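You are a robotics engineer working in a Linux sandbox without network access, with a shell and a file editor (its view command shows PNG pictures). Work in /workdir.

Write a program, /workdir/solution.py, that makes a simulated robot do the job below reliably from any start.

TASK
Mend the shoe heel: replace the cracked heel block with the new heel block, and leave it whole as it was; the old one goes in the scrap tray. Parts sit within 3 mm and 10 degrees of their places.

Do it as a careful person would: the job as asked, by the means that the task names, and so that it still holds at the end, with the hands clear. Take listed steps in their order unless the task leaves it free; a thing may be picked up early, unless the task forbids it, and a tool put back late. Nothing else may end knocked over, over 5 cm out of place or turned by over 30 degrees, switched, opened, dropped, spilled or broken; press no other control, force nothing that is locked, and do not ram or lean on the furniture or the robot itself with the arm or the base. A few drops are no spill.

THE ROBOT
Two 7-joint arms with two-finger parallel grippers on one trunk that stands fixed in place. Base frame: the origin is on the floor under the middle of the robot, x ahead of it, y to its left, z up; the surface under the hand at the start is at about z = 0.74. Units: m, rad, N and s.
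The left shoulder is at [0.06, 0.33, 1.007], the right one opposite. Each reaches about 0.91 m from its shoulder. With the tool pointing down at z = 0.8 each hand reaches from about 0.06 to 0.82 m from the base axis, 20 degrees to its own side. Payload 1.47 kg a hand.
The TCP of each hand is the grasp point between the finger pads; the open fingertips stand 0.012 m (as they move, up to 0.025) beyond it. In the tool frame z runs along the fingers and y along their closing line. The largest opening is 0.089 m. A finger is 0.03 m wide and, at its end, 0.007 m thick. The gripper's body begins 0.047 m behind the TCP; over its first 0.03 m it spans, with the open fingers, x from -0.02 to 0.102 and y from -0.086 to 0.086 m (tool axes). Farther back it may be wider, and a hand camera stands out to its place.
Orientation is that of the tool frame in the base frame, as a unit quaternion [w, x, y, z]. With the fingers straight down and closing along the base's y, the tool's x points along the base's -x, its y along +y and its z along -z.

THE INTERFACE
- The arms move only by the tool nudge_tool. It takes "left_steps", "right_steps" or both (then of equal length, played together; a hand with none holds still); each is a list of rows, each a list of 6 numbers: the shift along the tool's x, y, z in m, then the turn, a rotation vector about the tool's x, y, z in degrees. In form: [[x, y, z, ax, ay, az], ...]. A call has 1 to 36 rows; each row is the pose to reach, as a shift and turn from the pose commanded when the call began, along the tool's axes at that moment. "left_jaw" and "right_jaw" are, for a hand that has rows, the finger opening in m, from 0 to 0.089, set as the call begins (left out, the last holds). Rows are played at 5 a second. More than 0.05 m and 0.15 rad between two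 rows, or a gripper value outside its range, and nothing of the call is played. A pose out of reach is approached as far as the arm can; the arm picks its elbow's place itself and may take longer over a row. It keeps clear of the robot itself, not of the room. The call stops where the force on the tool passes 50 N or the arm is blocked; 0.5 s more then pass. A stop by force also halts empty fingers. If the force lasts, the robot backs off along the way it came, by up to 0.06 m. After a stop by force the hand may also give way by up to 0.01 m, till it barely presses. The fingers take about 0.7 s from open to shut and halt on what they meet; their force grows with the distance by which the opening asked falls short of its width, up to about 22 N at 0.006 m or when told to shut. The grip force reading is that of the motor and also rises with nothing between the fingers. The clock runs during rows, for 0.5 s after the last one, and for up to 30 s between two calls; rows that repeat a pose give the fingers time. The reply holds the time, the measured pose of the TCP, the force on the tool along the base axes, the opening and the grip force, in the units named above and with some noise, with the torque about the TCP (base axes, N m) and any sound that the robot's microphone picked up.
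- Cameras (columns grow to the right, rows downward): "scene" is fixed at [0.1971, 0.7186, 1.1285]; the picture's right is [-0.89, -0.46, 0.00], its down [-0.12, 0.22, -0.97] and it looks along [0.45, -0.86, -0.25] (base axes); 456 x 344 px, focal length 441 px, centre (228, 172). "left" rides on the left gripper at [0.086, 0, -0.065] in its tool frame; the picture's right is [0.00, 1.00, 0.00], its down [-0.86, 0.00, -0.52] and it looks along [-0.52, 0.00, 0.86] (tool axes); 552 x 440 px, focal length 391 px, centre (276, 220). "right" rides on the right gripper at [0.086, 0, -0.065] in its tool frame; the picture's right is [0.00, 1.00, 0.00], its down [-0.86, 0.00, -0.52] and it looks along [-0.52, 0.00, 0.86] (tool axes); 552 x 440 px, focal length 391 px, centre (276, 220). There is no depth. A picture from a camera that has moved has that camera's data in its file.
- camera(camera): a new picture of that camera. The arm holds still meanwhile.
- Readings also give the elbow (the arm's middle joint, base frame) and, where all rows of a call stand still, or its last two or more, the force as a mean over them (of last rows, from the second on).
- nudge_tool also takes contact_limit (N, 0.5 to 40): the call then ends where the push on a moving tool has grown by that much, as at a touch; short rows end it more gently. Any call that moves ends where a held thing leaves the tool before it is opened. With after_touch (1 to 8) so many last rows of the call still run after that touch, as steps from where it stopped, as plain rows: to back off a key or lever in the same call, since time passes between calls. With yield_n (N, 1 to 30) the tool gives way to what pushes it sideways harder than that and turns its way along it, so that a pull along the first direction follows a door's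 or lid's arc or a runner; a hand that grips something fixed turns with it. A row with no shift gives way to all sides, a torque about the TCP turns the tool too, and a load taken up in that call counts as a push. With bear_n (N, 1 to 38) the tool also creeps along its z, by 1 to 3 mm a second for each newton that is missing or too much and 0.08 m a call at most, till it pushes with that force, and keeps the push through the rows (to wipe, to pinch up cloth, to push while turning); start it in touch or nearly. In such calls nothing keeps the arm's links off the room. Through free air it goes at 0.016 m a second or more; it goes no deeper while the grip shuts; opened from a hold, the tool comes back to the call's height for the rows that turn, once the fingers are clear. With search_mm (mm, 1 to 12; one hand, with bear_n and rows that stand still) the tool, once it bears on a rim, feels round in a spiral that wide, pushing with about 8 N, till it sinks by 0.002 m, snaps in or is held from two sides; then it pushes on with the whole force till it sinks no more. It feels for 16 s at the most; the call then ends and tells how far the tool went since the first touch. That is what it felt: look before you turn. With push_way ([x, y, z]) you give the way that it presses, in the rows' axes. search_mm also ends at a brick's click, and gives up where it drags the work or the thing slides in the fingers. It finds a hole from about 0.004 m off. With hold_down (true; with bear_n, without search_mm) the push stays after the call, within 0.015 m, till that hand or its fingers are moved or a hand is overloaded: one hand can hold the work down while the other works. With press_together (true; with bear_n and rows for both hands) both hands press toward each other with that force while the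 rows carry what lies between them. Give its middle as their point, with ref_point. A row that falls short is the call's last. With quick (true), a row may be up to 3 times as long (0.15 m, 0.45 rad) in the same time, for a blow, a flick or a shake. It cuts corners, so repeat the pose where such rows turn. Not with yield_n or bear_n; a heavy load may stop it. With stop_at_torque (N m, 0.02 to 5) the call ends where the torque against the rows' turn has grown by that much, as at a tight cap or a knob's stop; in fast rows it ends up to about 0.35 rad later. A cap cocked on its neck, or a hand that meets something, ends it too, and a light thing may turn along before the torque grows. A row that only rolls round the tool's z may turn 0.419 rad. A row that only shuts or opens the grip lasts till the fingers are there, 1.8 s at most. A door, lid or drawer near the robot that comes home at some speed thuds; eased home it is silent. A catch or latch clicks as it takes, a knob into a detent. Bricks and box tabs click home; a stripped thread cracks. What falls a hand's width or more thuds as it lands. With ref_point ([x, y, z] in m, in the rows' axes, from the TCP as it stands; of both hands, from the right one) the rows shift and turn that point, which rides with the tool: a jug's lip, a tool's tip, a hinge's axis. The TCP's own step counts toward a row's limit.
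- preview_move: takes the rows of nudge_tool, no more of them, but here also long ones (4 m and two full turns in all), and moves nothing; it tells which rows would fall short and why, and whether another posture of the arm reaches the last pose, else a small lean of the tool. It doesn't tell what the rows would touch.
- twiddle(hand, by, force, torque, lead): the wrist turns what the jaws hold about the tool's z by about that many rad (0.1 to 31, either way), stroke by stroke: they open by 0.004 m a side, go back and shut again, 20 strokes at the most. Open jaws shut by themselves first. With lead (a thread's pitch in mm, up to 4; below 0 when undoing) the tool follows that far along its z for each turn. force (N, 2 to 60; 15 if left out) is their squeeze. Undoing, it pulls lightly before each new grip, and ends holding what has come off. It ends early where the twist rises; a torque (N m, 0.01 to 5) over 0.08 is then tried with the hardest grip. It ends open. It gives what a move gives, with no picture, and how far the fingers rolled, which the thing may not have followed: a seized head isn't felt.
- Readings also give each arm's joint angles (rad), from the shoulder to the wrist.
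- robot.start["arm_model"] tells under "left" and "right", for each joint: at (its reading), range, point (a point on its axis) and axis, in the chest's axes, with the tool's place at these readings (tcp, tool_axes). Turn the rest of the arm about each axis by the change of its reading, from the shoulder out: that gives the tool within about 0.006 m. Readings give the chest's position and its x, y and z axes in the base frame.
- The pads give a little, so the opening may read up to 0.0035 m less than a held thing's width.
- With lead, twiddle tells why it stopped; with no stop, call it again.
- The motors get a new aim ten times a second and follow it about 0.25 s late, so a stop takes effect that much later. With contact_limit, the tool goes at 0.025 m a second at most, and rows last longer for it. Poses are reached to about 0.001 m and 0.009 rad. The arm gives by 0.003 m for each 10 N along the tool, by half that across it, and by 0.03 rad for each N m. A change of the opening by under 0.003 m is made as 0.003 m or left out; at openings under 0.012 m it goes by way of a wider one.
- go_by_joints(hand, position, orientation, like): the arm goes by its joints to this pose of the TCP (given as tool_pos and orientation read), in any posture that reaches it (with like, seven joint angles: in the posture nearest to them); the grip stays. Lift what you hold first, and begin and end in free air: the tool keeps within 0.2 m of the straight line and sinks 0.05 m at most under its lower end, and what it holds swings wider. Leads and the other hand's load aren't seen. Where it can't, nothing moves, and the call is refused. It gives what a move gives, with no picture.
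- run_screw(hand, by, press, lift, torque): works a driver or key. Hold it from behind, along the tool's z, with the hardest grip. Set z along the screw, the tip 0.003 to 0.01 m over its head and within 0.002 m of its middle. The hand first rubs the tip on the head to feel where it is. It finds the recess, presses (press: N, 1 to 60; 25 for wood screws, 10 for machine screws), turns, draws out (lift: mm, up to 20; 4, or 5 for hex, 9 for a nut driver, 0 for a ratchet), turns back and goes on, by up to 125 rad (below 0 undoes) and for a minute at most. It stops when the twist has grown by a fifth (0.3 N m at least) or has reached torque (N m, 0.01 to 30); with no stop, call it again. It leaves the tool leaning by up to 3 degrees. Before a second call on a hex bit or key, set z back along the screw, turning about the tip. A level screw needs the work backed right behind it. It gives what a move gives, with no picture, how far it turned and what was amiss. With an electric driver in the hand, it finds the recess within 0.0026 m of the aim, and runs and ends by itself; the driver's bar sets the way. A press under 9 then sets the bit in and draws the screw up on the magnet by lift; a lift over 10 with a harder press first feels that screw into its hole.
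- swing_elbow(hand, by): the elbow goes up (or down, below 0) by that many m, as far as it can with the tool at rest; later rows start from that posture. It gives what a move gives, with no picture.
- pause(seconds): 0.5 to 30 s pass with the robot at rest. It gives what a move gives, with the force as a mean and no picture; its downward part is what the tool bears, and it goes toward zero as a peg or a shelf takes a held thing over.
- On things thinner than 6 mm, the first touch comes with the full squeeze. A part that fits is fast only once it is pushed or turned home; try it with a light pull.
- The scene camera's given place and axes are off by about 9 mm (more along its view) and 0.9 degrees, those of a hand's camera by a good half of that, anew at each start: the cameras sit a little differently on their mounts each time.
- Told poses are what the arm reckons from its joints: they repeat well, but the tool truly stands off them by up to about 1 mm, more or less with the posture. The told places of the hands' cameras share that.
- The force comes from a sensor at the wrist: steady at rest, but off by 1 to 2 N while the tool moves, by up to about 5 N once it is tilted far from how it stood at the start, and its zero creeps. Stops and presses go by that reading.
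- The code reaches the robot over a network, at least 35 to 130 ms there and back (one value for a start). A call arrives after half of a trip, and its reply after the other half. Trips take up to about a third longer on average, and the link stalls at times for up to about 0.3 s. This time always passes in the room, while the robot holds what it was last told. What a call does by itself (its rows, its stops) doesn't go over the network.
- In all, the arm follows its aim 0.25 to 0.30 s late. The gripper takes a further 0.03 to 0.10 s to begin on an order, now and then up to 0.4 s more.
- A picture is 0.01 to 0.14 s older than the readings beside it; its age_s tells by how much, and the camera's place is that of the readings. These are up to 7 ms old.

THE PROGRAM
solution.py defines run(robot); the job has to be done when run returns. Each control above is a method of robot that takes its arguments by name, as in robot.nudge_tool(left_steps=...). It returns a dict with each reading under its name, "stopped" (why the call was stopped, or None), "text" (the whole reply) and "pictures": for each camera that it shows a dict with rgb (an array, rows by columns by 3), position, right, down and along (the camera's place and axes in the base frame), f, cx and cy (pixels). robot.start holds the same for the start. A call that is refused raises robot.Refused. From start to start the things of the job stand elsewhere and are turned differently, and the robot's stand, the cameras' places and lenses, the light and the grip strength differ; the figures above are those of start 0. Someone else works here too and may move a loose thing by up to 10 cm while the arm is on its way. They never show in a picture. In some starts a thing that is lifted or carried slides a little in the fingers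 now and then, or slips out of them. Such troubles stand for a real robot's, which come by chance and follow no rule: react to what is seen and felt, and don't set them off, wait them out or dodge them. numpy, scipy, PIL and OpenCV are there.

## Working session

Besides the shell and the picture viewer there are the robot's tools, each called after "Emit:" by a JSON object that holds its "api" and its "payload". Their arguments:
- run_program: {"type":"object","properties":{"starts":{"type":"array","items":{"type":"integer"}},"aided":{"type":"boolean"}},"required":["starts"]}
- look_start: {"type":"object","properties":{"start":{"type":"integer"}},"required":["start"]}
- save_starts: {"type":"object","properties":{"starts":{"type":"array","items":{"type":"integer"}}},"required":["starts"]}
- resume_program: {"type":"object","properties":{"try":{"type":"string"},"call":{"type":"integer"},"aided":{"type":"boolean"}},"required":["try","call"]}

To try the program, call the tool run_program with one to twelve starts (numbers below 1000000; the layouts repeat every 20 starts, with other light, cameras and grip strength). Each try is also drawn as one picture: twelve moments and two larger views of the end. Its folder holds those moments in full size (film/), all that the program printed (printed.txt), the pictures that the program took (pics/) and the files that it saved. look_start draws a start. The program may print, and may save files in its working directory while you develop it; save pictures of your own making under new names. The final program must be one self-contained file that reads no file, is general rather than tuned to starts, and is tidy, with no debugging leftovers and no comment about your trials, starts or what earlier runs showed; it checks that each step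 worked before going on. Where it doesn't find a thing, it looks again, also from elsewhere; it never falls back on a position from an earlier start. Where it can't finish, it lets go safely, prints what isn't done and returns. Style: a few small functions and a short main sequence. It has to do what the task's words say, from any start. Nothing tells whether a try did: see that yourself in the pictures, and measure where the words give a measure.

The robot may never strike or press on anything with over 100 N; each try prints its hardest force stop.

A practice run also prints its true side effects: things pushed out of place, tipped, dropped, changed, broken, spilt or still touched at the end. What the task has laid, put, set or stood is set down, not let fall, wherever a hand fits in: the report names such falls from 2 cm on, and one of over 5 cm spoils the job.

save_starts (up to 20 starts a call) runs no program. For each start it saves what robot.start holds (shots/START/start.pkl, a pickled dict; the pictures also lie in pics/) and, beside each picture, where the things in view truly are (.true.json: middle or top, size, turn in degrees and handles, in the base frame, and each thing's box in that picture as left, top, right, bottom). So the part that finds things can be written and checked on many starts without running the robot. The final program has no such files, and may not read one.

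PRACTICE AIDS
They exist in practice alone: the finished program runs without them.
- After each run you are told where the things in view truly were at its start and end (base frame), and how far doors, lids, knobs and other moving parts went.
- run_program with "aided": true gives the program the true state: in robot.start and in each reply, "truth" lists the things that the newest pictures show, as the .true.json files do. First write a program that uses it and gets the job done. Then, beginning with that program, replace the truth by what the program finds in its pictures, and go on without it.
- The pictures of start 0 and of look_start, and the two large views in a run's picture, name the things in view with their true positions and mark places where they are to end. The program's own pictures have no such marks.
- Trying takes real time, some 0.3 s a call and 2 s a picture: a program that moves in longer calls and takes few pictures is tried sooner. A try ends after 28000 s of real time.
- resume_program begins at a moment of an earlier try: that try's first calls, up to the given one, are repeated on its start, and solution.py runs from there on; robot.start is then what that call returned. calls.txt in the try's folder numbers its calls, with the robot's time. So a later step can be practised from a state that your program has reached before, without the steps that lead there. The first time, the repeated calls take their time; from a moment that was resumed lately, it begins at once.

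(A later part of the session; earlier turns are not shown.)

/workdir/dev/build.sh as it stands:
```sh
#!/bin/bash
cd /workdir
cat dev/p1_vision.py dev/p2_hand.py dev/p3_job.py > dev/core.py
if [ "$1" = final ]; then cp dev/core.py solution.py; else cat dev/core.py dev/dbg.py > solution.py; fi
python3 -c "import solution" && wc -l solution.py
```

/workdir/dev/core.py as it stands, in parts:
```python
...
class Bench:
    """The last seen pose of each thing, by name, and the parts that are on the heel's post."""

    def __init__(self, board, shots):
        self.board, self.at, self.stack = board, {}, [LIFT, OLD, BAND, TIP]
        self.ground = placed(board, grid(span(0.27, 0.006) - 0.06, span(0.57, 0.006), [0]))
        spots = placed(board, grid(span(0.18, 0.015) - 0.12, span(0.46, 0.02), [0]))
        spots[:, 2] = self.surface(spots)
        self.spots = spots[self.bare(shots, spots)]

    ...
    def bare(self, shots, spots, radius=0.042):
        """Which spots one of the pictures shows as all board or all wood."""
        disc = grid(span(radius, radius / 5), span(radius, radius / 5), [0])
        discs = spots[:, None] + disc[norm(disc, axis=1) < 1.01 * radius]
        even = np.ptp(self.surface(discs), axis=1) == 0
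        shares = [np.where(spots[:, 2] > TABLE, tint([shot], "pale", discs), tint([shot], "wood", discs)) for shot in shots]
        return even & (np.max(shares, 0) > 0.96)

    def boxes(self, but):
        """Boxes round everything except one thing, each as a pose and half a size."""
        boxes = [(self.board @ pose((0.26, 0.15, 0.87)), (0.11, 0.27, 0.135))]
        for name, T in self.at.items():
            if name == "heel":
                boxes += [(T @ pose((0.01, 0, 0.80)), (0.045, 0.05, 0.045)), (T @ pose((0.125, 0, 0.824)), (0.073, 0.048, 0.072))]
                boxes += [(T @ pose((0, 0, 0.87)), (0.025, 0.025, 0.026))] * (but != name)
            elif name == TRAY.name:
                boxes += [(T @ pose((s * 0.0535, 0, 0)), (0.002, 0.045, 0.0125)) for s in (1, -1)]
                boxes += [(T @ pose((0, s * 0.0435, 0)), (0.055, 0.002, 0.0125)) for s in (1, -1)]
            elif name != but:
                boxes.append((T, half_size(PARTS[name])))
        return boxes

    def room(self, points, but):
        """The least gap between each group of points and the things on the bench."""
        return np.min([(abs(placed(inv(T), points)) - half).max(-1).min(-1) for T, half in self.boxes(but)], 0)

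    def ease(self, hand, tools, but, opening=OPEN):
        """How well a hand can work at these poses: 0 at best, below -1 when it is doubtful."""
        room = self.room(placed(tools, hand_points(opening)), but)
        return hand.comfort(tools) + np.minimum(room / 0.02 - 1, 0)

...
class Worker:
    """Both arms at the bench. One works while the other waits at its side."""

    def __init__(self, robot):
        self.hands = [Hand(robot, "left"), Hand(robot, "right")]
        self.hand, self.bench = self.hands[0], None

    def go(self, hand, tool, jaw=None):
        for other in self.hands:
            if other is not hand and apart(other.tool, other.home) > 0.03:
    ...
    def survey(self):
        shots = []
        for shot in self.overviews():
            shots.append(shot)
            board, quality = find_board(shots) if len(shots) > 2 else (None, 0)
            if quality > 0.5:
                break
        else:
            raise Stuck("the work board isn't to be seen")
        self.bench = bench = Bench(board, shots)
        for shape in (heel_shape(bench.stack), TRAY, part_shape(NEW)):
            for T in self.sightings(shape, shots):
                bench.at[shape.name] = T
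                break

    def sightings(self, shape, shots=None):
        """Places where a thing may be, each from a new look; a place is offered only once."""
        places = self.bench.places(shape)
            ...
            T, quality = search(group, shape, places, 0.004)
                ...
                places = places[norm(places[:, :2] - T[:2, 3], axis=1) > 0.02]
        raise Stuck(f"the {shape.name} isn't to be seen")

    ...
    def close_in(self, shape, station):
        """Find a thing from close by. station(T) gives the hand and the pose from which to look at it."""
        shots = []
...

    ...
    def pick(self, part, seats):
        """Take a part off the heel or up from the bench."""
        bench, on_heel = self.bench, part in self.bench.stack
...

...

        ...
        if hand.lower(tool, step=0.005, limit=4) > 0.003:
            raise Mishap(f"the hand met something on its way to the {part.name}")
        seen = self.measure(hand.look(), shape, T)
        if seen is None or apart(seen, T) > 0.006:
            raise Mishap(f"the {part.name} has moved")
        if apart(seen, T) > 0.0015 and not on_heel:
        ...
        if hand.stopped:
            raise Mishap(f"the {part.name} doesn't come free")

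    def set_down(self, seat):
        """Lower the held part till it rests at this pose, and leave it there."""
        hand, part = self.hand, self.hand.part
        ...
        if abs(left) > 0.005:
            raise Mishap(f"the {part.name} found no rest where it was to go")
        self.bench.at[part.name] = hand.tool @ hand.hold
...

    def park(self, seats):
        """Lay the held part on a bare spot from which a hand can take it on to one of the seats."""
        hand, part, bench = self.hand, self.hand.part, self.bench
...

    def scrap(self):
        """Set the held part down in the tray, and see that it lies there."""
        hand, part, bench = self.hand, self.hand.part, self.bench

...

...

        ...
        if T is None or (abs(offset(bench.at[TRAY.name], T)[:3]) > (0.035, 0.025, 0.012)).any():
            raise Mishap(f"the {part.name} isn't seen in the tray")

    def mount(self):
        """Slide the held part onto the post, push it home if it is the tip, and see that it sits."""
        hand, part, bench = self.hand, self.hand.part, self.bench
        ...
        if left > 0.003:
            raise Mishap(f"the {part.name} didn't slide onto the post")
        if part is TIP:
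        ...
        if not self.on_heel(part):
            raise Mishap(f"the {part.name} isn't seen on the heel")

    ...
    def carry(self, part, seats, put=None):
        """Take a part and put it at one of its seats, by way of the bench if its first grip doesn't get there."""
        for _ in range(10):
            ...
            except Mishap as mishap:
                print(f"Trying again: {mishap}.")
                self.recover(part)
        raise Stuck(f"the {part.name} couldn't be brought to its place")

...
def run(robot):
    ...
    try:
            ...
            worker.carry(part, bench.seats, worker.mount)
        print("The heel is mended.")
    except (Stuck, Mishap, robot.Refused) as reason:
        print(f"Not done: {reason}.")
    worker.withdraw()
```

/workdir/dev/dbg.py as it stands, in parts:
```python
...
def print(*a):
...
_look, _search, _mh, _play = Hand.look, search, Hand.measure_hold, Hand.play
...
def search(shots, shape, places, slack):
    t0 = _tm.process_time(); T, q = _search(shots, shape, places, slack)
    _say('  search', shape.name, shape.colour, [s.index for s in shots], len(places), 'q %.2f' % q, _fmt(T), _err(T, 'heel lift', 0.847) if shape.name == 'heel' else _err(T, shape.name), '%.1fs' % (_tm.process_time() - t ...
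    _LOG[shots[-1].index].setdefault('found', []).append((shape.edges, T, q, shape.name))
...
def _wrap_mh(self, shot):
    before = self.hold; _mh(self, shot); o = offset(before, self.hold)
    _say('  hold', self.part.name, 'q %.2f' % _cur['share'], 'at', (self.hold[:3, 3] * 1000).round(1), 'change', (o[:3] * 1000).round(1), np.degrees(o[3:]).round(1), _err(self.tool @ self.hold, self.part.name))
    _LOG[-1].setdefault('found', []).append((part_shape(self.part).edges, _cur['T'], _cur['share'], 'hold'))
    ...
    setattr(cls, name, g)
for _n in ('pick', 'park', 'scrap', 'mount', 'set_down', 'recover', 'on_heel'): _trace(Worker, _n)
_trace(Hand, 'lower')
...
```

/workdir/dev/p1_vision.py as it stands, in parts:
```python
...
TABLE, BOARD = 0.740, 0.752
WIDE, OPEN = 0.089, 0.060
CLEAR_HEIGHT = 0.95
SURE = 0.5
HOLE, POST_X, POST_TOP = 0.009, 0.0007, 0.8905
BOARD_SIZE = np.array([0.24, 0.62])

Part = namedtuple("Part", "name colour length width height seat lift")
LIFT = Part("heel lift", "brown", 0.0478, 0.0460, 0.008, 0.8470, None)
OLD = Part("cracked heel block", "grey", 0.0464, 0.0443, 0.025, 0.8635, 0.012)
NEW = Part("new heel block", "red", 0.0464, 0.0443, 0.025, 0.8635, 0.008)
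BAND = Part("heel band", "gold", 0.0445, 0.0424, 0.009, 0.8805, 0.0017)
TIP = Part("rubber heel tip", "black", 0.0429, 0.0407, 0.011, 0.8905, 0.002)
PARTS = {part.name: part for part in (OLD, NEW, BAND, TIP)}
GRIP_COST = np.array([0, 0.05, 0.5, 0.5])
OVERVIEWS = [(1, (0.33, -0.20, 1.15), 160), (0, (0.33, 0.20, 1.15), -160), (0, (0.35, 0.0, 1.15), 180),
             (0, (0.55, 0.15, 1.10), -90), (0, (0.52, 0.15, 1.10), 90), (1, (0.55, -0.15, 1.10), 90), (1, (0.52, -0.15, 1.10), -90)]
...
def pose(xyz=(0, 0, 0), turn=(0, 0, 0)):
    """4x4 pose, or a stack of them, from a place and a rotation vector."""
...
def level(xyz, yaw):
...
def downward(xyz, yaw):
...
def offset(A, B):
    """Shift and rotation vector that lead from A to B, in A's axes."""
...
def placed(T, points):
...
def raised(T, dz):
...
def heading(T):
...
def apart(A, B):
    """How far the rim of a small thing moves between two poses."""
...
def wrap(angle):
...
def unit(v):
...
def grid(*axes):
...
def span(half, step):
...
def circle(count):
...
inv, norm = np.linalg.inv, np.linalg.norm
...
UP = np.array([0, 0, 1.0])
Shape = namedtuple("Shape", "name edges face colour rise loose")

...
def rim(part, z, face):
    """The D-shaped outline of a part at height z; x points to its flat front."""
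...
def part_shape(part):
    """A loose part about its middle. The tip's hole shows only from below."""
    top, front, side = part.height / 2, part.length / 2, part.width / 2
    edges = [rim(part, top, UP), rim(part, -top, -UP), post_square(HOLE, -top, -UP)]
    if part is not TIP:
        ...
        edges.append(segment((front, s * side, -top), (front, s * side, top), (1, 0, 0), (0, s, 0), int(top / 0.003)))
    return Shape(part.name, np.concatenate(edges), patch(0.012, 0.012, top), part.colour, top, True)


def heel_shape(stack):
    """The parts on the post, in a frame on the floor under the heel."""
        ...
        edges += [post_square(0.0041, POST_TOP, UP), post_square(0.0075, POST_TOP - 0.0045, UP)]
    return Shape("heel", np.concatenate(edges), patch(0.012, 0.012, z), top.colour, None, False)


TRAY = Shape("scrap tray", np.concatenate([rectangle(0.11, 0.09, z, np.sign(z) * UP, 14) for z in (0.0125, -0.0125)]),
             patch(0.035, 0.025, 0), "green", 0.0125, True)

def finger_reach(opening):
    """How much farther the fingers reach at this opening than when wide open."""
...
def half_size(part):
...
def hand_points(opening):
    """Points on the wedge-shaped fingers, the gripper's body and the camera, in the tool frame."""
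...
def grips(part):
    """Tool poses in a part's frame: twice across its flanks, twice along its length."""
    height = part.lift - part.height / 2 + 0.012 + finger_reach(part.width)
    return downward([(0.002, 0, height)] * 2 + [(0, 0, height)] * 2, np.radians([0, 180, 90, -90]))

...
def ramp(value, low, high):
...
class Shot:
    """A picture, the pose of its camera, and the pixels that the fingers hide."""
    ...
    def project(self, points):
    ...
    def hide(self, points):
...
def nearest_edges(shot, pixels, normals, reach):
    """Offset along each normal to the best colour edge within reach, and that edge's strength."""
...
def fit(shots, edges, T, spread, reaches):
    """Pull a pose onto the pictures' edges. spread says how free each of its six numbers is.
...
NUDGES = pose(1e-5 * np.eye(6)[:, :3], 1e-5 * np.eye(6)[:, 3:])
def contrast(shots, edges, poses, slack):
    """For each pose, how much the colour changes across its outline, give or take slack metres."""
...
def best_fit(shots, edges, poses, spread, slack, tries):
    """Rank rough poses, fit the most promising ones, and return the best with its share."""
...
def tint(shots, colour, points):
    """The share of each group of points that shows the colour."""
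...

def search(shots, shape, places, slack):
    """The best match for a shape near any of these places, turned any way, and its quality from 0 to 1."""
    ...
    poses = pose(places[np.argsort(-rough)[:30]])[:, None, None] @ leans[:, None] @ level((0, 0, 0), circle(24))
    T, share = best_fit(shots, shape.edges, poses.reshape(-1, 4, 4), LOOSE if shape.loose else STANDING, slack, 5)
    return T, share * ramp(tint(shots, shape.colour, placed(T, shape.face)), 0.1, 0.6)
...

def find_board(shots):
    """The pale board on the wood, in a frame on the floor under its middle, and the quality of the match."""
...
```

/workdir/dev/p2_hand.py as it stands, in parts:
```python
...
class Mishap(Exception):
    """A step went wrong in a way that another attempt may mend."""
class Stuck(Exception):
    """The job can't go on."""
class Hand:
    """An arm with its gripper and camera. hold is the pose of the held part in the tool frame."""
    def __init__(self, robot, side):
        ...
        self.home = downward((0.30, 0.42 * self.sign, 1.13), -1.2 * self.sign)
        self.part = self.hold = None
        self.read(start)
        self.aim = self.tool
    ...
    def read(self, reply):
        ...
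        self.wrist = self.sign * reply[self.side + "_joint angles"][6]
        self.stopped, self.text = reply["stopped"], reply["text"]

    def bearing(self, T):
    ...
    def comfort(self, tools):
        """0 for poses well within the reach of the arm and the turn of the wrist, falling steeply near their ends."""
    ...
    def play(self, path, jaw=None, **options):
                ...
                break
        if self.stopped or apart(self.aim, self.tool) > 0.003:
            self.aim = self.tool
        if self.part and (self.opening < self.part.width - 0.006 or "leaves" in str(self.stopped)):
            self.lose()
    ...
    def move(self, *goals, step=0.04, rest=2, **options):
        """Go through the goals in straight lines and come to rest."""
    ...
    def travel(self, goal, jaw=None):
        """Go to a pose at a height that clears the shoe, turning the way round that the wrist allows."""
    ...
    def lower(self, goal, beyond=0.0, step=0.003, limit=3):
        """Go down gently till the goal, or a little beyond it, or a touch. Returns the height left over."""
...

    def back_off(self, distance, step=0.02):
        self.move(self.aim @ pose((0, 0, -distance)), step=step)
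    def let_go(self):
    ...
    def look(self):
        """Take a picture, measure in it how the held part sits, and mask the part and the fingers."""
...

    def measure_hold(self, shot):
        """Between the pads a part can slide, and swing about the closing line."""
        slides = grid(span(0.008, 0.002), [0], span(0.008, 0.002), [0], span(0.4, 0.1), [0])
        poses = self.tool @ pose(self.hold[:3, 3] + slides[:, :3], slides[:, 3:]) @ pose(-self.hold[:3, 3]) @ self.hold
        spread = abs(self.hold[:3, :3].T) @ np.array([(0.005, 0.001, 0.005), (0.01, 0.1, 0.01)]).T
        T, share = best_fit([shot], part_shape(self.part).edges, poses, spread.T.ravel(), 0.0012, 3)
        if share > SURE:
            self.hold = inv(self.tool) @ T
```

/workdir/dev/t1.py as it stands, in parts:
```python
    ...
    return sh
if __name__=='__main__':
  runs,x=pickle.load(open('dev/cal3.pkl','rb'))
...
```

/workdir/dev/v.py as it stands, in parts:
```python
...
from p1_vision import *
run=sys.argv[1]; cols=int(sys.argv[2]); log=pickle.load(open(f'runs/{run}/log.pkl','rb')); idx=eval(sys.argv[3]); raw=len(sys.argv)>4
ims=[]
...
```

View /workdir/pics/m.png

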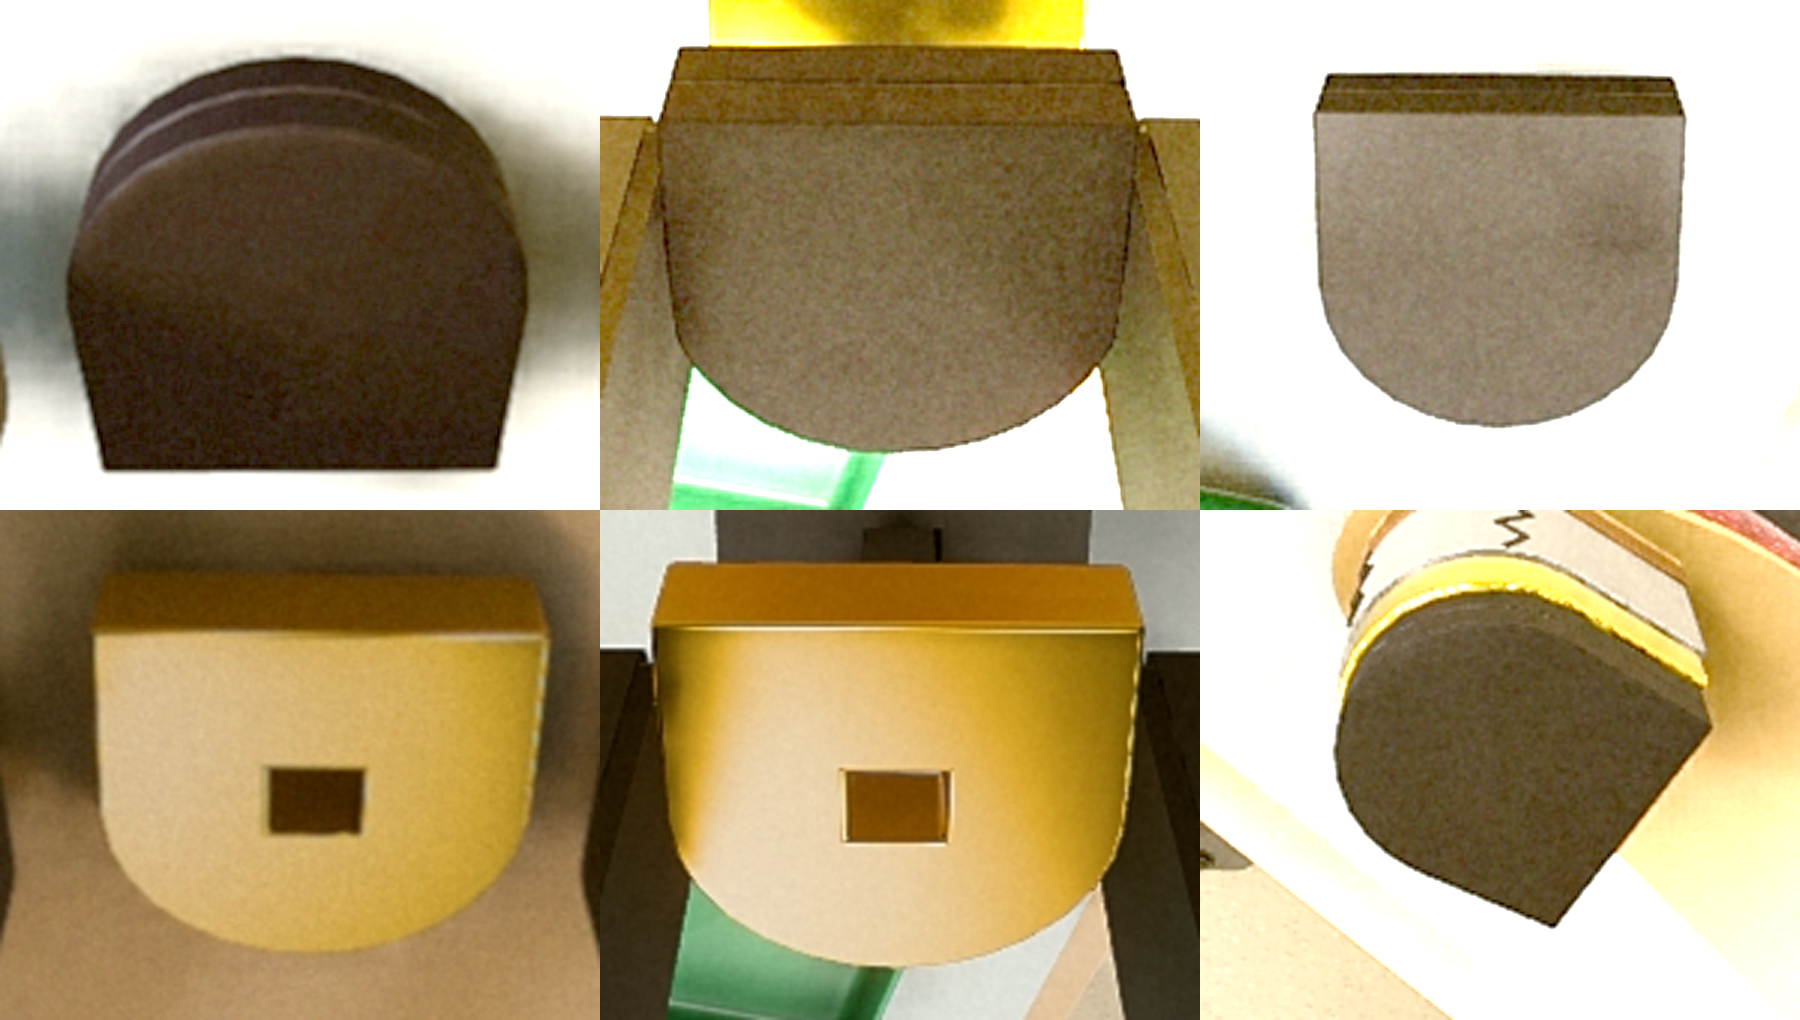

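```bash
cd /workdir; cat > dev/dims.py <<'E'
import sys,pickle,glob; sys.path.insert(0,'dev')
from p1_vision import *
np.set_printoptions(suppress=True,linewidth=200,precision=2)
def shot_of(e):
    sh=Shot(e['pic'],e['tool']@e['mount']); w=e['opening']
    for s in (1,-1): sh.hide(placed(e['tool'],grid((-0.016,0.018),s*(w/2+np.array([-0.0005,0.016])),(-0.04,0.011+finger_reach(w)))))
    return sh
def samples(runs,part):
    for run in runs:
        for i,e in enumerate(pickle.load(open(run+'/log.pkl','rb'))):
            for t in e['truth'] or []:
                if t['name']==part.name and 'centre' in t and t['tilt']==0:
                    z=[z for z in (TABLE,BOARD,BOARD+.004) if abs(t['centre'][2]-z-part.height/2)<0.0012]
                    T=level([*t['centre'][:2],z[0]+part.height/2],np.radians(t['yaw'])) if z else None
                    if z and norm(T[:3,3]-e['tool'][:3,3])<0.11 and e['part'] in (None,part.name): yield run,i,shot_of(e),T
if __name__=='__main__':
  runs=[r for p in sys.argv[1:] for r in glob.glob('runs/'+p+'*')]
  for part in (TIP,BAND,NEW,OLD):
    edges=part_shape(part).edges; rows=[];ys=[];ws=[];n=0
    P=edges[:,0]; top=P[:,2]>part.height/2-1e-5; bot=P[:,2]<-part.height/2+1e-5; hole=abs(P[:,:2]).max(1)<0.008
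    # parameters: top length, top width, bottom length, bottom width, hole size (mm)
    D=np.zeros((5,)+P.shape)
    D[0,top&~hole,0]=P[top&~hole,0]/part.length; D[1,top&~hole,1]=P[top&~hole,1]/part.width
    D[2,bot&~hole,0]=P[bot&~hole,0]/part.length; D[3,bot&~hole,1]=P[bot&~hole,1]/part.width
    D[4,hole,:2]=(P[hole,:2]-(POST_X,0))/HOLE
    S=list(samples(runs,part)); x=np.zeros(5)
    if not S: continue
    for it in range(4):
        E=edges.copy(); E[:,0]+=np.tensordot(x,D,1); A=np.eye(5)*1e5; b=np.zeros(5); qs=[]
        for run,i,sh,T in S:
            T,q=fit([sh],E,T,(.003,.003,1e-5,1e-5,1e-5,.1),(5,4,3,2.5,2.5)); qs.append(q)
            px,nr,_,seen=sh.edges(E,T); seen&=top|bot; px,nr=px[seen],nr[seen]; m,st=nearest_edges(sh,px,nr,2.5)
            J=((sh.project(placed(T,E[seen,0]+1e-5*D[:,seen]))-px)*nr).sum(-1).T/1e-5
            K=((sh.project(placed(T@NUDGES[[0,1,5]],E[seen,0]))-px)*nr).sum(-1).T/1e-5
            w=ramp(st,2,14)/(1+(m/1.2)**2); G=np.linalg.solve(K.T*w@K,K.T*w@np.c_[J,m]); R=np.c_[J,m]-K@G
            A+=R[:,:5].T*w@R[:,:5]; b+=R[:,:5].T*w@R[:,5]
        x+=np.linalg.solve(A,b)
    print(part.name,len(S),'dtopL dtopW dbotL dbotW dhole',x*1000,'q',np.mean(qs).round(2))
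E
python3 dev/dims.py 007 008; python3 dev/dims.py 008_start11; python3 dev/dims.py 008_start2
```

```text
rubber heel tip 41 dtopL dtopW dbotL dbotW dhole [ 0.33 -0.4  -1.45 -0.53  0.  ] q 0.7
heel band 6 dtopL dtopW dbotL dbotW dhole [ 0.33 -0.4  -0.39 -0.    0.29] q 0.87
new heel block 6 dtopL dtopW dbotL dbotW dhole [ 0.17 -0.47 -0.41  0.    0.06] q 0.77
cracked heel block 5 dtopL dtopW dbotL dbotW dhole [ 0.66 -0.01 -0.48 -0.   -0.09] q 0.8
rubber heel tip 5 dtopL dtopW dbotL dbotW dhole [ 1.55 -0.2  -1.94 -0.66  0.  ] q 0.67
heel band 3 dtopL dtopW dbotL dbotW dhole [ 0.51 -0.35 -0.2  -0.    0.48] q 0.87
new heel block 3 dtopL dtopW dbotL dbotW dhole [ 0.12 -0.27 -0.34  0.    0.08] q 0.76
rubber heel tip 36 dtopL dtopW dbotL dbotW dhole [ 0.09 -0.42 -1.32 -0.67  0.  ] q 0.71
heel band 3 dtopL dtopW dbotL dbotW dhole [ 0.15 -0.45 -0.58  0.    0.18] q 0.87
new heel block 3 dtopL dtopW dbotL dbotW dhole [ 0.2  -0.63 -0.5  -0.    0.05] q 0.79
cracked heel block 1 dtopL dtopW dbotL dbotW dhole [ 0.5   0.03  0.51  0.   -0.16] q 0.79
```

```bash
cd /workdir; python3 - <<'E'
s=open('dev/p1_vision.py').read()
a=s.index('Part = namedtuple'); b=s.index('PARTS = ')
s=s[:a]+'''# seat: height of the part's middle on the heel; grip: height of the fingertips over its underside.
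Part = namedtuple("Part", "name colour length width height bevel seat grip")
LIFT = Part("heel lift", "brown", 0.0478, 0.0460, 0.008, 0.0, 0.8470, None)
OLD = Part("cracked heel block", "grey", 0.0468, 0.0443, 0.025, 0.0004, 0.8635, 0.012)
NEW = Part("new heel block", "red", 0.0466, 0.0439, 0.025, 0.0003, 0.8635, 0.008)
BAND = Part("heel band", "gold", 0.0448, 0.0420, 0.009, 0.0004, 0.8805, 0.0017)
TIP = Part("rubber heel tip", "black", 0.0432, 0.0403, 0.011, 0.0009, 0.8905, 0.002)
'''+s[b:]
s=s.replace('part.lift','part.grip')
s=s.replace('rim(part, -top, -UP)','rim(part, part.bevel - top, -UP)')
s=s.replace('"name edges face colour rise loose"','"name edges face colour rise radius"')
s=s.replace('part.colour, top, True)','part.colour, top, 0.023)').replace('top.colour, None, False)','top.colour, None, None)').replace('"green", 0.0125, True)','"green", 0.0125, 0.048)')
a=s.index('def search('); b=s.index('def find_board')
s=s[:a]+'''def search(shots, shape, poses, spread, slack):
    """The best match for a shape near any of these poses, spun any way round, and its quality from 0 to 1."""
    poses = poses[tint(shots, shape.colour, placed(poses, shape.face)) > 0.4]
    if not len(poses):
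        return None, 0.0
    spins = level((0, 0, 0), circle(24))
    rough = np.max([contrast(shots, shape.edges[::2], poses @ spin, 1.5 * slack) for spin in spins[::3]], 0)
    poses = (poses[np.argsort(-rough)[:150], None] @ spins).reshape(-1, 4, 4)
    T, share = best_fit(shots, shape.edges, poses, spread, slack, 6)
    return T, share * ramp(tint(shots, shape.colour, placed(T, shape.face)), 0.1, 0.6)


RESTING = (0.01, 0.01, 0.0002, 0.002, 0.002, 0.3)
LEANING = (0.01, 0.01, 0.001, 0.02, 0.02, 0.3)
FREE = (0.01, 0.01, 0.006, 0.15, 0.15, 0.3)


'''+s[b:]
s=s.replace('STANDING','RESTING')
open('dev/p1_vision.py','w').write(s)

s=open('dev/p2_hand.py').read()
s=s.replace('''        if self.stopped or apart(self.aim, self.tool) > 0.003:
            self.aim = self.tool
''','''        error = offset(self.aim, self.tool)
        error *= np.repeat([1 if self.stopped or norm(error[:3]) > 0.003 else 0.6, 1 if norm(error[3:]) > 0.025 else 0.25], 3)
        self.aim = self.aim @ pose(error[:3], error[3:])
''')
s=s.replace('"leaves" in','"left the tool" in')
s=s.replace('''        self.stopped, self.text = reply["stopped"], reply["text"]
''','''        self.stopped = reply["stopped"]
        self.snaps += "snap" in reply["text"]
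''')
s=s.replace("self.part = self.hold = None\n","self.part, self.hold, self.bias, self.snaps = None, None, None, 0\n")
a=s.index('    def measure_hold')
s=s[:a]+'''    def measure_hold(self, shot):
        """Follow the part as it slides between the pads. The first picture, of a known hold, gives the fit's bias."""
        seen = self.hold if self.bias is None else self.hold @ inv(self.bias)
        for swing in (0, 0.5):
            slides = grid(span(0.01, 0.002), [0], span(0.006, 0.002), [0], span(swing, 0.1), [0])
            poses = self.tool @ pose(seen[:3, 3] + slides[:, :3], slides[:, 3:]) @ pose(-seen[:3, 3]) @ seen
            spread = abs(seen[:3, :3].T) @ np.array([(0.005, 0.001, 0.003), (0.01, 0.02 + swing / 5, 0.01)]).T
            T, share = best_fit([shot], part_shape(self.part).edges, poses, spread.T.ravel(), 0.0012, 3)
            if share > 0.45:
                break
        else:
            return
        if self.bias is None:
            self.bias = inv(T) @ self.tool @ self.hold
            self.bias = self.bias if apart(self.bias, np.eye(4)) < 0.004 else np.eye(4)
        self.hold = inv(self.tool) @ T @ self.bias
'''
a=s.index('    def back_off')
s=s[:a]+'''    def grasp(self, part, T):
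        """Shut the fingers on a part that is seen at T; they centre it and square it up between them."""
        self.move(jaw=0, rest=5)
        if not part.width - 0.004 < self.opening < part.length + 0.003:
            raise Mishap(f"the fingers missed the {part.name}")
        hold = inv(self.tool) @ T
        square = downward(hold[:3, 3] * (1, 0, 1), np.round(heading(hold) / (np.pi / 2)) * np.pi / 2)
        swing = Rotation.from_matrix(hold[:3, :3] @ square[:3, :3].T).as_rotvec() * (0, 1, 0)
        square[:3, :3] = Rotation.from_rotvec(swing).as_matrix() @ square[:3, :3]
        self.part, self.hold, self.bias = part, square, None
        self.look()

'''+s[a:]
open('dev/p2_hand.py','w').write(s)
E
cat > dev/p3_job.py <<'E'


# ---------------------------------------------------------------- what stands where

class Bench:
    """The last seen pose of each thing, by name, and the parts that are on the heel's post."""

    def __init__(self, board, shots):
        self.board, self.at, self.stack = board, {}, [LIFT, OLD, BAND, TIP]
        self.ground = placed(board, grid(span(0.27, 0.006) - 0.06, span(0.6, 0.006), [0]))
        spots = placed(board, grid(span(0.18, 0.015) - 0.12, span(0.46, 0.02), [0]))
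        spots[:, 2] = self.surface(spots)
        self.spots = spots[self.bare(shots, spots)]

    def past_edge(self, points):
        """How far points lie outside the board's nearest edge, and the outward direction there."""
        local = (points[..., :2] - self.board[:2, 3]) @ self.board[:2, :2]
        past = abs(local) - BOARD_SIZE / 2
        return past.max(-1), (np.sign(local) * np.eye(2)[past.argmax(-1)]) @ self.board[:3, :2].T

    def in_tray(self, points):
        return (abs(placed(inv(self.at[TRAY.name]), points))[..., :2] < (0.052, 0.042)).all(-1)

    def surface(self, points):
        return np.where(self.past_edge(points)[0] < 0, BOARD, TABLE)

    def bare(self, shots, spots, radius=0.042):
        """Which spots one of the pictures shows as all board or all wood."""
        disc = grid(span(radius, radius / 5), span(radius, radius / 5), [0])
        discs = spots[:, None] + disc[norm(disc, axis=1) < 1.01 * radius]
        shares = [np.where(spots[:, 2] > TABLE, tint([shot], "pale", discs), tint([shot], "wood", discs)) for shot in shots]
        return (abs(self.past_edge(spots)[0]) > radius) & (np.max(shares, 0) > 0.96)

    def rests(self, shape, points):
        """Poses in which a thing can rest over these points: on the board or table, across the edge, in the tray."""
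        floor = points * (1, 1, 0)
        if shape.rise is None:
            return pose(floor)
        past, outward = self.past_edge(floor)
        tilt = np.arcsin((BOARD - TABLE) / (shape.radius + np.clip(past, 0.004, None)))[:, None]
        poses = [pose(floor + UP * (BOARD + shape.rise))[past < 0.006],
                 pose(floor + UP * (TABLE + shape.rise))[past > shape.radius - 0.008],
                 pose(floor + UP * (TABLE + shape.radius * np.sin(tilt) + shape.rise * np.cos(tilt)),
                      np.cross(UP, outward) * tilt)[(past > 0) & (past < shape.radius + 0.012)]]
        if TRAY.name in self.at and shape is not TRAY:
            inside = placed(inv(self.at[TRAY.name]), floor + UP * BOARD)[self.in_tray(floor + UP * BOARD)]
            poses.append(self.at[TRAY.name] @ pose(inside * (1, 1, 0) + UP * (TRAY_FLOOR + shape.rise)))
        return np.concatenate(poses)

    def boxes(self, but):
        """Boxes round everything except one thing, each as a pose and half a size."""
        boxes = [(self.board @ pose((0.26, 0.15, 0.87)), (0.11, 0.27, 0.135))]
        for name, T in self.at.items():
            if name == "heel":
                boxes += [(T @ pose((0.01, 0, 0.80)), (0.042, 0.05, 0.045)), (T @ pose((0.125, 0, 0.824)), (0.073, 0.048, 0.072))]
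                boxes += [(T @ pose((0, 0, 0.87)), (0.025, 0.025, 0.026))] * (but != name)
            elif name == TRAY.name:
                boxes += [(T @ pose((s * 0.0535, 0, 0)), (0.0015, 0.045, 0.0125)) for s in (1, -1)]
                boxes += [(T @ pose((0, s * 0.0435, 0)), (0.055, 0.0015, 0.0125)) for s in (1, -1)]
            elif name != but:
                boxes.append((T, half_size(PARTS[name])))
        return boxes

    def room(self, points, but):
        """The least gap between each group of points and the things on the bench."""
        return np.min([(abs(placed(inv(T), points)) - half).max(-1).min(-1) for T, half in self.boxes(but)], 0)

    def ease(self, hand, tools, but, opening=OPEN):
        """How well a hand can work at these poses: 0 at best, below -1 when it is doubtful."""
        room = self.room(placed(tools, hand_points(opening)), but)
        return hand.comfort(tools) + np.minimum(room / 0.02 - 1, 0)

    def seats(self, part):
        return self.at["heel"] @ pose([(0, 0, part.seat)])

    def tray_seats(self, part):
        x, y, yaw = grid(span(0.012, 0.003), span(0.009, 0.003), circle(4)).T
        return self.at[TRAY.name] @ level(np.c_[x, y, 0 * x + part.height / 2 + TRAY_FLOOR], yaw)

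    def match(self, shot, shape, near):
        """The pose of a thing that a close picture shows about where it is expected, and the quality of the match."""
        points = near[:3, 3] + grid(span(0.012, 0.003), span(0.012, 0.003), [0])
        T, quality = search([shot], shape, self.rests(shape, points), RESTING, 0.002)
        if shape.rise and T is not None and T[2, 2] < 0.995:
            T, share = fit([shot], shape.edges, T, LEANING, (4, 3, 2.5, 2.5))
        if shape.rise and quality < 0.6:
            leans = pose(turn=[(0, 0, 0)] + [(0.35 * np.cos(a), 0.35 * np.sin(a), 0) for a in circle(6)])
            poses = np.concatenate([pose(points[::2] + UP * dz)[:, None] @ leans for dz in span(0.012, 0.006)])
            free = search([shot], shape, poses.reshape(-1, 4, 4), FREE, 0.002)
            T, quality = free if free[1] > quality + 0.15 else (T, quality)
        return T, quality

    def measure(self, shot, shape, near):
        T, quality = self.match(shot, shape, near)
        if quality > SURE:
            self.at[shape.name] = T
            return T


# ---------------------------------------------------------------- the worker

class Worker:
    """Both arms at the bench. One works while the other waits at its side."""

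    def __init__(self, robot):
        self.hands = [Hand(robot, "left"), Hand(robot, "right")]
        self.hand, self.bench = self.hands[0], None

    def go(self, hand, tool, jaw=None):
        for other in self.hands:
            if other is not hand and apart(other.tool, other.home) > 0.03:
                other.travel(other.home)
        self.hand = hand
        hand.travel(tool, None if hand.part else jaw)

    def overviews(self, near=None):
        """Pictures of the bench from above: first over the place in question, if any, then from all sides."""
        views = [(self.hands[index], downward(xyz, np.radians(yaw))) for index, xyz, yaw in OVERVIEWS]
        if near is not None:
            views.sort(key=lambda view: norm(view[1][:2, 3] - near[:2, 3]))
            above = near[:3, 3] * (1, 1, 0) + UP * (near[2, 3] + 0.25 if near[2, 3] else 1.1)
            above[:2] += np.minimum(0.6 - norm(above[:2] - self.hand.shoulder[:2]), 0) * unit(above[:2] - self.hand.shoulder[:2])
            views.insert(0, (self.hand, downward(above, heading(self.hand.aim))))
        for hand, view in views:
            self.go(hand, view, WIDE)
            yield hand.look()

    def survey(self):
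        shots = []
        for shot in self.overviews():
            shots.append(shot)
            board, quality = find_board(shots) if len(shots) > 2 else (None, 0)
            if quality > 0.45:
                break
        else:
            raise Stuck("the work board isn't to be seen")
        self.bench = bench = Bench(board, shots)
        for shape in (heel_shape(bench.stack), TRAY, part_shape(NEW)):
            bench.at[shape.name] = next(self.sightings(shape, shots))

    def sightings(self, shape, shots):
        """Places where a thing may be, from these pictures and then from new ones; each is offered only once."""
        bench = self.bench
        poses = bench.rests(shape, bench.ground)
        if shape.rise:
            poses = poses[bench.room(poses[:, None, :3, 3], shape.name) > -0.015]
        for group in chain([shots], ([shot] for shot in self.overviews(bench.at.get(shape.name)))):
            T, quality = search(group, shape, poses, RESTING, 0.004)
            if quality > 0.4:
                yield T
                poses = poses[norm(poses[:, :2, 3] - T[:2, 3], axis=1) > 0.02]
        raise Stuck(f"the {shape.name} isn't to be seen")

    def close_in(self, shape, station):
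        """Find a thing from close by. station(T) gives the hand and the pose from which to look at it."""
        shots = []
        for T in chain([self.bench.at[shape.name]], self.sightings(shape, shots)):
            for again in range(3):
                hand, view = station(T)
                if again and hand is self.hand and apart(hand.tool, view) < 0.012:
                    return T
                while self.bench.room(placed(view, hand_points(OPEN)), shape.name) < 0.01 and view[2, 3] < CLEAR_HEIGHT:
                    view = raised(view, 0.02)
                self.go(hand, view, OPEN)
                shots[:] = [hand.look()]
                T = self.bench.measure(shots[0], shape, T)
                if T is None:
                    break
            else:
                return T

    def options(self, part, poses, seats, but):
        """How well each hand and grip serves to take the part from these poses, and to put it at one of the seats."""
        tools = poses[..., None, :, :] @ grips(part)
        here = np.stack([self.bench.ease(hand, tools, but) for hand in self.hands], -2) - GRIP_COST
        there = np.array([self.bench.ease(hand, seats[:, None] @ grips(part), "heel").max(0) for hand in self.hands])
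        return here, there

    def best_grip(self, part, T, seats, but):
        here, there = self.options(part, T, seats, but)
        tools = T @ grips(part)
        at_hand = np.array([apart(hand.tool @ pose((0, 0, 0.03)), tools) < 0.036 for hand in self.hands])
        scores = here + 0.5 * np.maximum(there, -1.2) + 0.12 * at_hand + [[0.05], [0]]
        index, grip = np.unravel_index(scores.argmax(), scores.shape)
        tips = placed(tools[grip], np.r_[hand_points(OPEN), hand_points(part.width)])
        return self.hands[index], raised(tools[grip], max(0, (self.bench.surface(tips) + 0.001 - tips[:, 2]).max()))

    def pick(self, part, seats):
        """Take a part off the heel or up from the bench."""
        bench, on_heel = self.bench, part in self.bench.stack
        shape, inner = (heel_shape(bench.stack), pose((0, 0, part.seat))) if on_heel else (part_shape(part), np.eye(4))

        def station(T):
            hand, tool = self.best_grip(part, T @ inner, seats(part), shape.name)
            return hand, tool @ pose((0, 0, -0.06))

        T = self.close_in(shape, station)
        hand, view = station(T)
        self.go(hand, view, OPEN)
        if hand.lower(view @ pose((0, 0, 0.06)), step=0.005, limit=4) > 0.003:
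            raise Mishap(f"the hand met something on its way to the {part.name}")
        seen = bench.measure(hand.look(), shape, T)
        if seen is None or apart(seen, T) > 0.006:
            raise Mishap(f"the {part.name} has moved")
        tool = hand.tool @ inv(view) @ seen @ inv(T) @ view if False else seen @ inv(T) @ view @ pose((0, 0, 0.06))
        if apart(hand.tool, tool) > 0.0012:
            hand.lower(tool)
        hand.grasp(part, seen @ inner)
        bench.at[part.name] = seen @ inner
        bench.stack = [other for other in bench.stack if other is not part]
        hand.back_off(0.055 if on_heel else 0.03, step=0.008)
        if hand.stopped:
            raise Mishap(f"the {part.name} doesn't come free")

    def set_down(self, seat):
        """Lower the held part till it rests at this pose, and leave it there."""
        hand, part = self.hand, self.hand.part
        tool = seat @ inv(hand.hold)
        hand.move(raised(tool, 0.035))
        hand.lower(raised(tool, 0.006), step=0.005)
        left = hand.tool[2, 3] - tool[2, 3] if hand.stopped else hand.lower(tool, beyond=0.008, step=0.002)
        if abs(left) > 0.006:
            raise Mishap(f"the {part.name} found no rest where it was to go")
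        self.bench.at[part.name] = hand.tool @ hand.hold
        hand.let_go()

    def park(self, seats):
        """Lay the held part on a bare spot from which a hand can take it on to one of the seats."""
        hand, part, bench = self.hand, self.hand.part, self.bench
        spots = bench.spots[norm(bench.spots[:, :2] - hand.shoulder[:2], axis=1) < 0.7]
        poses = level(spots[:, None] + (0, 0, part.height / 2), heading(seats(part)[0]) + circle(8)).reshape(-1, 4, 4)
        here, there = self.options(part, poses, seats(part), part.name)
        scores = bench.ease(hand, poses @ inv(hand.hold), part.name) + (here + there).max((1, 2))
        scores += 4 * np.minimum(bench.room(poses[:, None, :3, 3], part.name), 0.1) + 0.05 * (poses[:, 2, 3] > BOARD + part.height / 4)
        scores -= 0.5 * apart(poses, hand.tool @ hand.hold) + 0.03 * abs(wrap(heading(poses) - heading(hand.tool @ hand.hold)))
        scores -= 0.6 * ramp((inv(bench.board) @ poses)[:, 0, 3], -0.05, -0.15)
        seat = poses[scores.argmax()]
        self.go(hand, raised(seat @ inv(hand.hold), 0.07))
        hand.look()
        self.set_down(seat)

    def scrap(self):
        """Set the held part down in the tray, and see that it lies there."""
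        hand, part, bench = self.hand, self.hand.part, self.bench

        def best_seat():
            seats = bench.tray_seats(part)
            scores = bench.ease(hand, seats @ inv(hand.hold), part.name, part.width + 0.008)
            scores -= 3 * norm(seats[:, :2, 3] - bench.at[TRAY.name][:2, 3], axis=1) + 0.04 * abs(wrap(heading(seats) - heading(hand.tool @ hand.hold)))
            return seats[scores.argmax()]

        def station(T):
            bench.at[TRAY.name] = T
            return hand, raised(best_seat() @ inv(hand.hold), 0.16) @ pose((-0.02, 0, 0))

        self.close_in(TRAY, station)
        seat = best_seat()
        self.go(hand, raised(seat @ inv(hand.hold), 0.05))
        self.set_down(seat)
        T = bench.measure(hand.look(), part_shape(part), bench.at[part.name])
        if T is None or not bench.in_tray(T[None, :3, 3]).all():
            raise Mishap(f"the {part.name} isn't seen in the tray")

    def mount(self):
        """Slide the held part onto the post, push it home if it is the tip, and see that it sits."""
        hand, part, bench = self.hand, self.hand.part, self.bench
        onto, snaps = pose((0, 0, part.seat)), hand.snaps
        above = POST_TOP - part.seat + part.height / 2
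        heel = self.close_in(heel_shape(bench.stack), lambda T: (hand, raised(T @ onto @ inv(hand.hold), above + 0.035) @ pose((-0.03, 0, 0))))
        tool = heel @ onto @ inv(hand.hold)
        hand.move(raised(tool, above + 0.012), step=0.02)
        hand.move(raised(tool, above + 0.005), step=0.004)
        left, before = above + 0.005, np.inf
        while 0.003 < left < before - 0.001:
            left, before = hand.lower(tool, beyond=0.002, step=0.002, limit=7), left
            tool[:2, 3] = hand.tool[:2, 3]
        if left > 0.003:
            raise Mishap(f"the {part.name} didn't slide onto the post")
        if part is TIP:
            hand.move(rest=12, bear_n=20)
        hand.let_go()
        if not self.on_heel(part):
            raise Mishap(f"the {part.name} isn't seen on the heel")
        if part is TIP and hand.snaps == snaps:
            self.press_home()

    def press_home(self):
        """Push the tip down with the shut fingertips."""
        hand, snaps = self.hand, self.hand.snaps
        top = TIP.seat + TIP.height / 2 + 0.012 + finger_reach(0.01)
        tool = downward(placed(self.bench.at["heel"], [(POST_X, 0, top)])[0], heading(hand.aim))
        hand.move(raised(tool, 0.015), jaw=0.01, rest=4)
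        hand.lower(tool, beyond=0.002)
        hand.move(rest=15, bear_n=32)
        hand.back_off(0.05)
        if hand.snaps == snaps:
            raise Stuck("the tip is on the heel but wasn't heard to snap home")

    def on_heel(self, part):
        """Look, from where the hand is, whether the part is the topmost on the post."""
        bench, hand, heel = self.bench, self.hand, self.bench.at["heel"]
        self.go(hand, downward(heel[:3, 3] + UP * (part.seat + 0.08), heading(hand.aim)), OPEN)
        shot, below = hand.look(), [other for other in bench.stack if other is not part]
        without, with_it = [bench.match(shot, heel_shape(stack), heel)[1] for stack in (below, below + [part])]
        bench.stack = below + [part] * bool(with_it > max(without, 0.4))
        if part in bench.stack:
            bench.at.pop(part.name, None)
        else:
            bench.at[part.name] = heel @ pose((0, 0, part.seat))
        return part in bench.stack

    def carry(self, part, seats, put=None):
        """Take a part and put it at one of its seats, by way of the bench if its first grip doesn't get there."""
        for _ in range(10):
            try:
                if not self.hand.part:
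                    self.pick(part, seats)
                if put and self.bench.ease(self.hand, seats(part) @ inv(self.hand.hold), "heel", part.width + 0.008).max() > -1.2:
                    return put()
                self.park(seats)
                if not put:
                    return
            except Mishap as mishap:
                print(f"Trying again: {mishap}.")
                self.recover(part)
        raise Stuck(f"the {part.name} couldn't be brought to its place")

    def recover(self, part):
        hand = self.hand
        over_heel = norm(hand.tool[:2, 3] - self.bench.at["heel"][:2, 3]) < 0.05
        if hand.part:
            return hand.back_off(0.05)
        if part.name in self.bench.at and hand.opening < OPEN - 0.005:
            self.bench.at[part.name] = level(np.r_[hand.tool[:2, 3], self.bench.surface(hand.tool[:3, 3]) + part.height / 2], heading(hand.tool))
        hand.let_go()
        if over_heel:
            self.on_heel(part)

    def withdraw(self):
        for hand in self.hands:
            hand.travel(hand.home, WIDE)


def run(robot):
    worker = Worker(robot)
    try:
        worker.survey()
        bench = worker.bench
        worker.carry(TIP, bench.seats)
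        worker.carry(BAND, bench.seats)
        worker.carry(OLD, bench.tray_seats, worker.scrap)
        for part in (NEW, BAND, TIP):
            worker.carry(part, bench.seats, worker.mount)
        print("The heel is mended.")
    except (Stuck, Mishap, robot.Refused) as reason:
        print(f"Not done: {reason}.")
    worker.withdraw()
E
python3 - <<'E'
s=open('/workdir/dev/p3_job.py').read()
s=s.replace("hand.tool @ inv(view) @ seen @ inv(T) @ view if False else ","")
open('/workdir/dev/p3_job.py','w').write(s)
s=open('/workdir/dev/p1_vision.py').read()
s=s.replace("BOARD_SIZE = ","TRAY_FLOOR = -0.0085\nBOARD_SIZE = ",1)
open('/workdir/dev/p1_vision.py','w').write(s)
s=open('/workdir/dev/dbg.py').read()
s=s.replace("def search(shots, shape, places, slack):","def search(shots, shape, places, spread, slack):").replace("_search(shots, shape, places, slack)","_search(shots, shape, places, spread, slack)")
s=s.replace("len(places), 'q","len(places), 'free' if spread is FREE else '', 'q")
s=s.replace("'recover', 'on_heel')","'recover', 'on_heel', 'press_home')")
s=s.replace("np.degrees(o[3:]).round(1), _err","np.degrees(o[3:]).round(1), 'bias', self.bias is not None and (offset(np.eye(4), self.bias) * np.repeat([1000, 57.3], 3))[[0, 2, 4]].round(1), _err")
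open('/workdir/dev/dbg.py','w').write(s)
E
dev/build.sh
```

```text
945 solution.py
```

Emit:
{"api": "run_program", "payload": {"starts": [2,11,8,17], "aided": true}}

```text
start 2: the program ran to its end; ended at 266 s after 153 calls; force stops 0; side effects: none; picture: runs/009_start2/film.png
truly, at the start (base frame, m): upturned shoe middle [0.623, -0.011, 0.823], turned -75.0 degrees; heel lift middle [0.602, 0.071, 0.847], turned -75.0 degrees; new heel block middle [0.53, -0.311, 0.764], turned -77.0 degrees; heel band middle [0.602, 0.07, 0.88], turned -75.0 degrees; rubber heel tip middle [0.602, 0.07, 0.891], turned -75.0 degrees; cracked heel block middle [0.602, 0.071, 0.863], turned -75.0 degrees; scrap tray top [0.576, 0.177, 0.756], turned -88.0 degrees; scrap tray middle [0.576, 0.177, 0.764], turned -88.0 degrees; heel work board middle [0.603, -0.022, 0.746], turned -88.0 degrees
truly, at the end (base frame, m): upturned shoe middle [0.623, -0.011, 0.823], turned -75.0 degrees; heel lift middle [0.602, 0.07, 0.847], turned -75.0 degrees; new heel block middle [0.602, 0.07, 0.863], turned -75.0 degrees; heel band middle [0.602, 0.07, 0.88], turned -75.0 degrees; rubber heel tip middle [0.602, 0.07, 0.891], turned -78.0 degrees; cracked heel block middle [0.566, 0.177, 0.768], turned 2.0 degrees; scrap tray top [0.576, 0.177, 0.756], turned -88.0 degrees
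151 Trying again: the heel band slipped out of the fingers.
173 Trying again: the heel band slipped out of the fingers.
209 Trying again: the rubber heel tip has moved.
258 The heel is mended.
t=266 calls=153 pics=46

start 11: the program ran to its end; ended at 261 s after 142 calls; force stops 0; side effects: none; picture: runs/009_start11/film.png
truly, at the start (base frame, m): upturned shoe middle [0.646, 0.046, 0.823], turned -92.0 degrees; heel lift middle [0.649, 0.13, 0.847], turned -92.0 degrees; new heel block middle [0.622, -0.216, 0.76], turned 30.0 degrees; heel band middle [0.649, 0.13, 0.88], turned -92.0 degrees; rubber heel tip middle [0.649, 0.13, 0.891], turned -92.0 degrees; cracked heel block middle [0.649, 0.13, 0.863], turned -92.0 degrees; scrap tray top [0.515, -0.006, 0.755], turned -77.0 degrees; scrap tray middle [0.513, -0.006, 0.764], turned -77.0 degrees
truly, at the end (base frame, m): upturned shoe middle [0.646, 0.046, 0.823], turned -92.0 degrees; heel lift middle [0.649, 0.13, 0.847], turned -92.0 degrees; new heel block middle [0.649, 0.13, 0.863], turned -92.0 degrees; heel band middle [0.649, 0.13, 0.88], turned -92.0 degrees; rubber heel tip middle [0.649, 0.13, 0.891], turned -92.0 degrees; cracked heel block middle [0.503, -0.009, 0.766], turned -167.0 degrees; scrap tray top [0.514, -0.006, 0.755], turned -77.0 degrees
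217 Trying again: the rubber heel tip slipped out of the fingers.
254 The heel is mended.
t=261 calls=142 pics=40

start 8: the program ran to its end; ended at 207 s after 112 calls; force stops 0; side effects: none; picture: runs/009_start8/film.png
truly, at the start (base frame, m): upturned shoe middle [0.568, -0.005, 0.823], turned -73.0 degrees; heel lift middle [0.543, 0.075, 0.847], turned -73.0 degrees; new heel block middle [0.558, -0.171, 0.764], turned -109.0 degrees; heel band middle [0.543, 0.075, 0.88], turned -73.0 degrees; rubber heel tip middle [0.543, 0.075, 0.891], turned -73.0 degrees; cracked heel block middle [0.543, 0.075, 0.863], turned -73.0 degrees; scrap tray top [0.523, 0.295, 0.756], turned -88.0 degrees; heel work board middle [0.548, 0.095, 0.746], turned -88.0 degrees; scrap tray middle [0.523, 0.295, 0.764], turned -88.0 degrees
truly, at the end (base frame, m): upturned shoe middle [0.568, -0.006, 0.823], turned -73.0 degrees; heel lift middle [0.543, 0.075, 0.847], turned -73.0 degrees; new heel block middle [0.544, 0.075, 0.863], turned -73.0 degrees; heel band middle [0.543, 0.075, 0.88], turned -73.0 degrees; rubber heel tip middle [0.543, 0.075, 0.891], turned -73.0 degrees; cracked heel block middle [0.522, 0.294, 0.768], turned 2.0 degrees; scrap tray top [0.523, 0.295, 0.756], turned -88.0 degrees
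202 The heel is mended.
t=207 calls=112 pics=31

start 17: the program ran to its end; ended at 237 s after 126 calls; force stops 0; side effects: none; picture: runs/009_start17/film.png
truly, at the start (base frame, m): upturned shoe middle [0.632, -0.099, 0.823], turned -96.0 degrees; heel lift middle [0.641, -0.015, 0.847], turned -96.0 degrees; new heel block middle [0.517, -0.344, 0.764], turned 90.0 degrees; heel band middle [0.641, -0.015, 0.88], turned -96.0 degrees; rubber heel tip middle [0.641, -0.015, 0.891], turned -96.0 degrees; cracked heel block middle [0.641, -0.015, 0.863], turned -96.0 degrees; scrap tray top [0.494, 0.002, 0.756], turned -95.0 degrees; scrap tray middle [0.494, 0.002, 0.764], turned -95.0 degrees; heel work board middle [0.6, -0.053, 0.746], turned -88.0 degrees
truly, at the end (base frame, m): upturned shoe middle [0.632, -0.098, 0.823], turned -96.0 degrees; heel lift middle [0.641, -0.014, 0.847], turned -96.0 degrees; new heel block middle [0.641, -0.014, 0.863], turned -96.0 degrees; heel band middle [0.642, -0.014, 0.88], turned -95.0 degrees; rubber heel tip middle [0.641, -0.015, 0.891], turned -94.0 degrees; cracked heel block middle [0.487, 0.009, 0.768], turned 177.0 degrees; scrap tray top [0.494, 0.002, 0.756], turned -95.0 degrees
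136 Trying again: the new heel block didn't slide onto the post.
198 Trying again: the rubber heel tip has moved.
231 The heel is mended.
t=237 calls=126 pics=34
```

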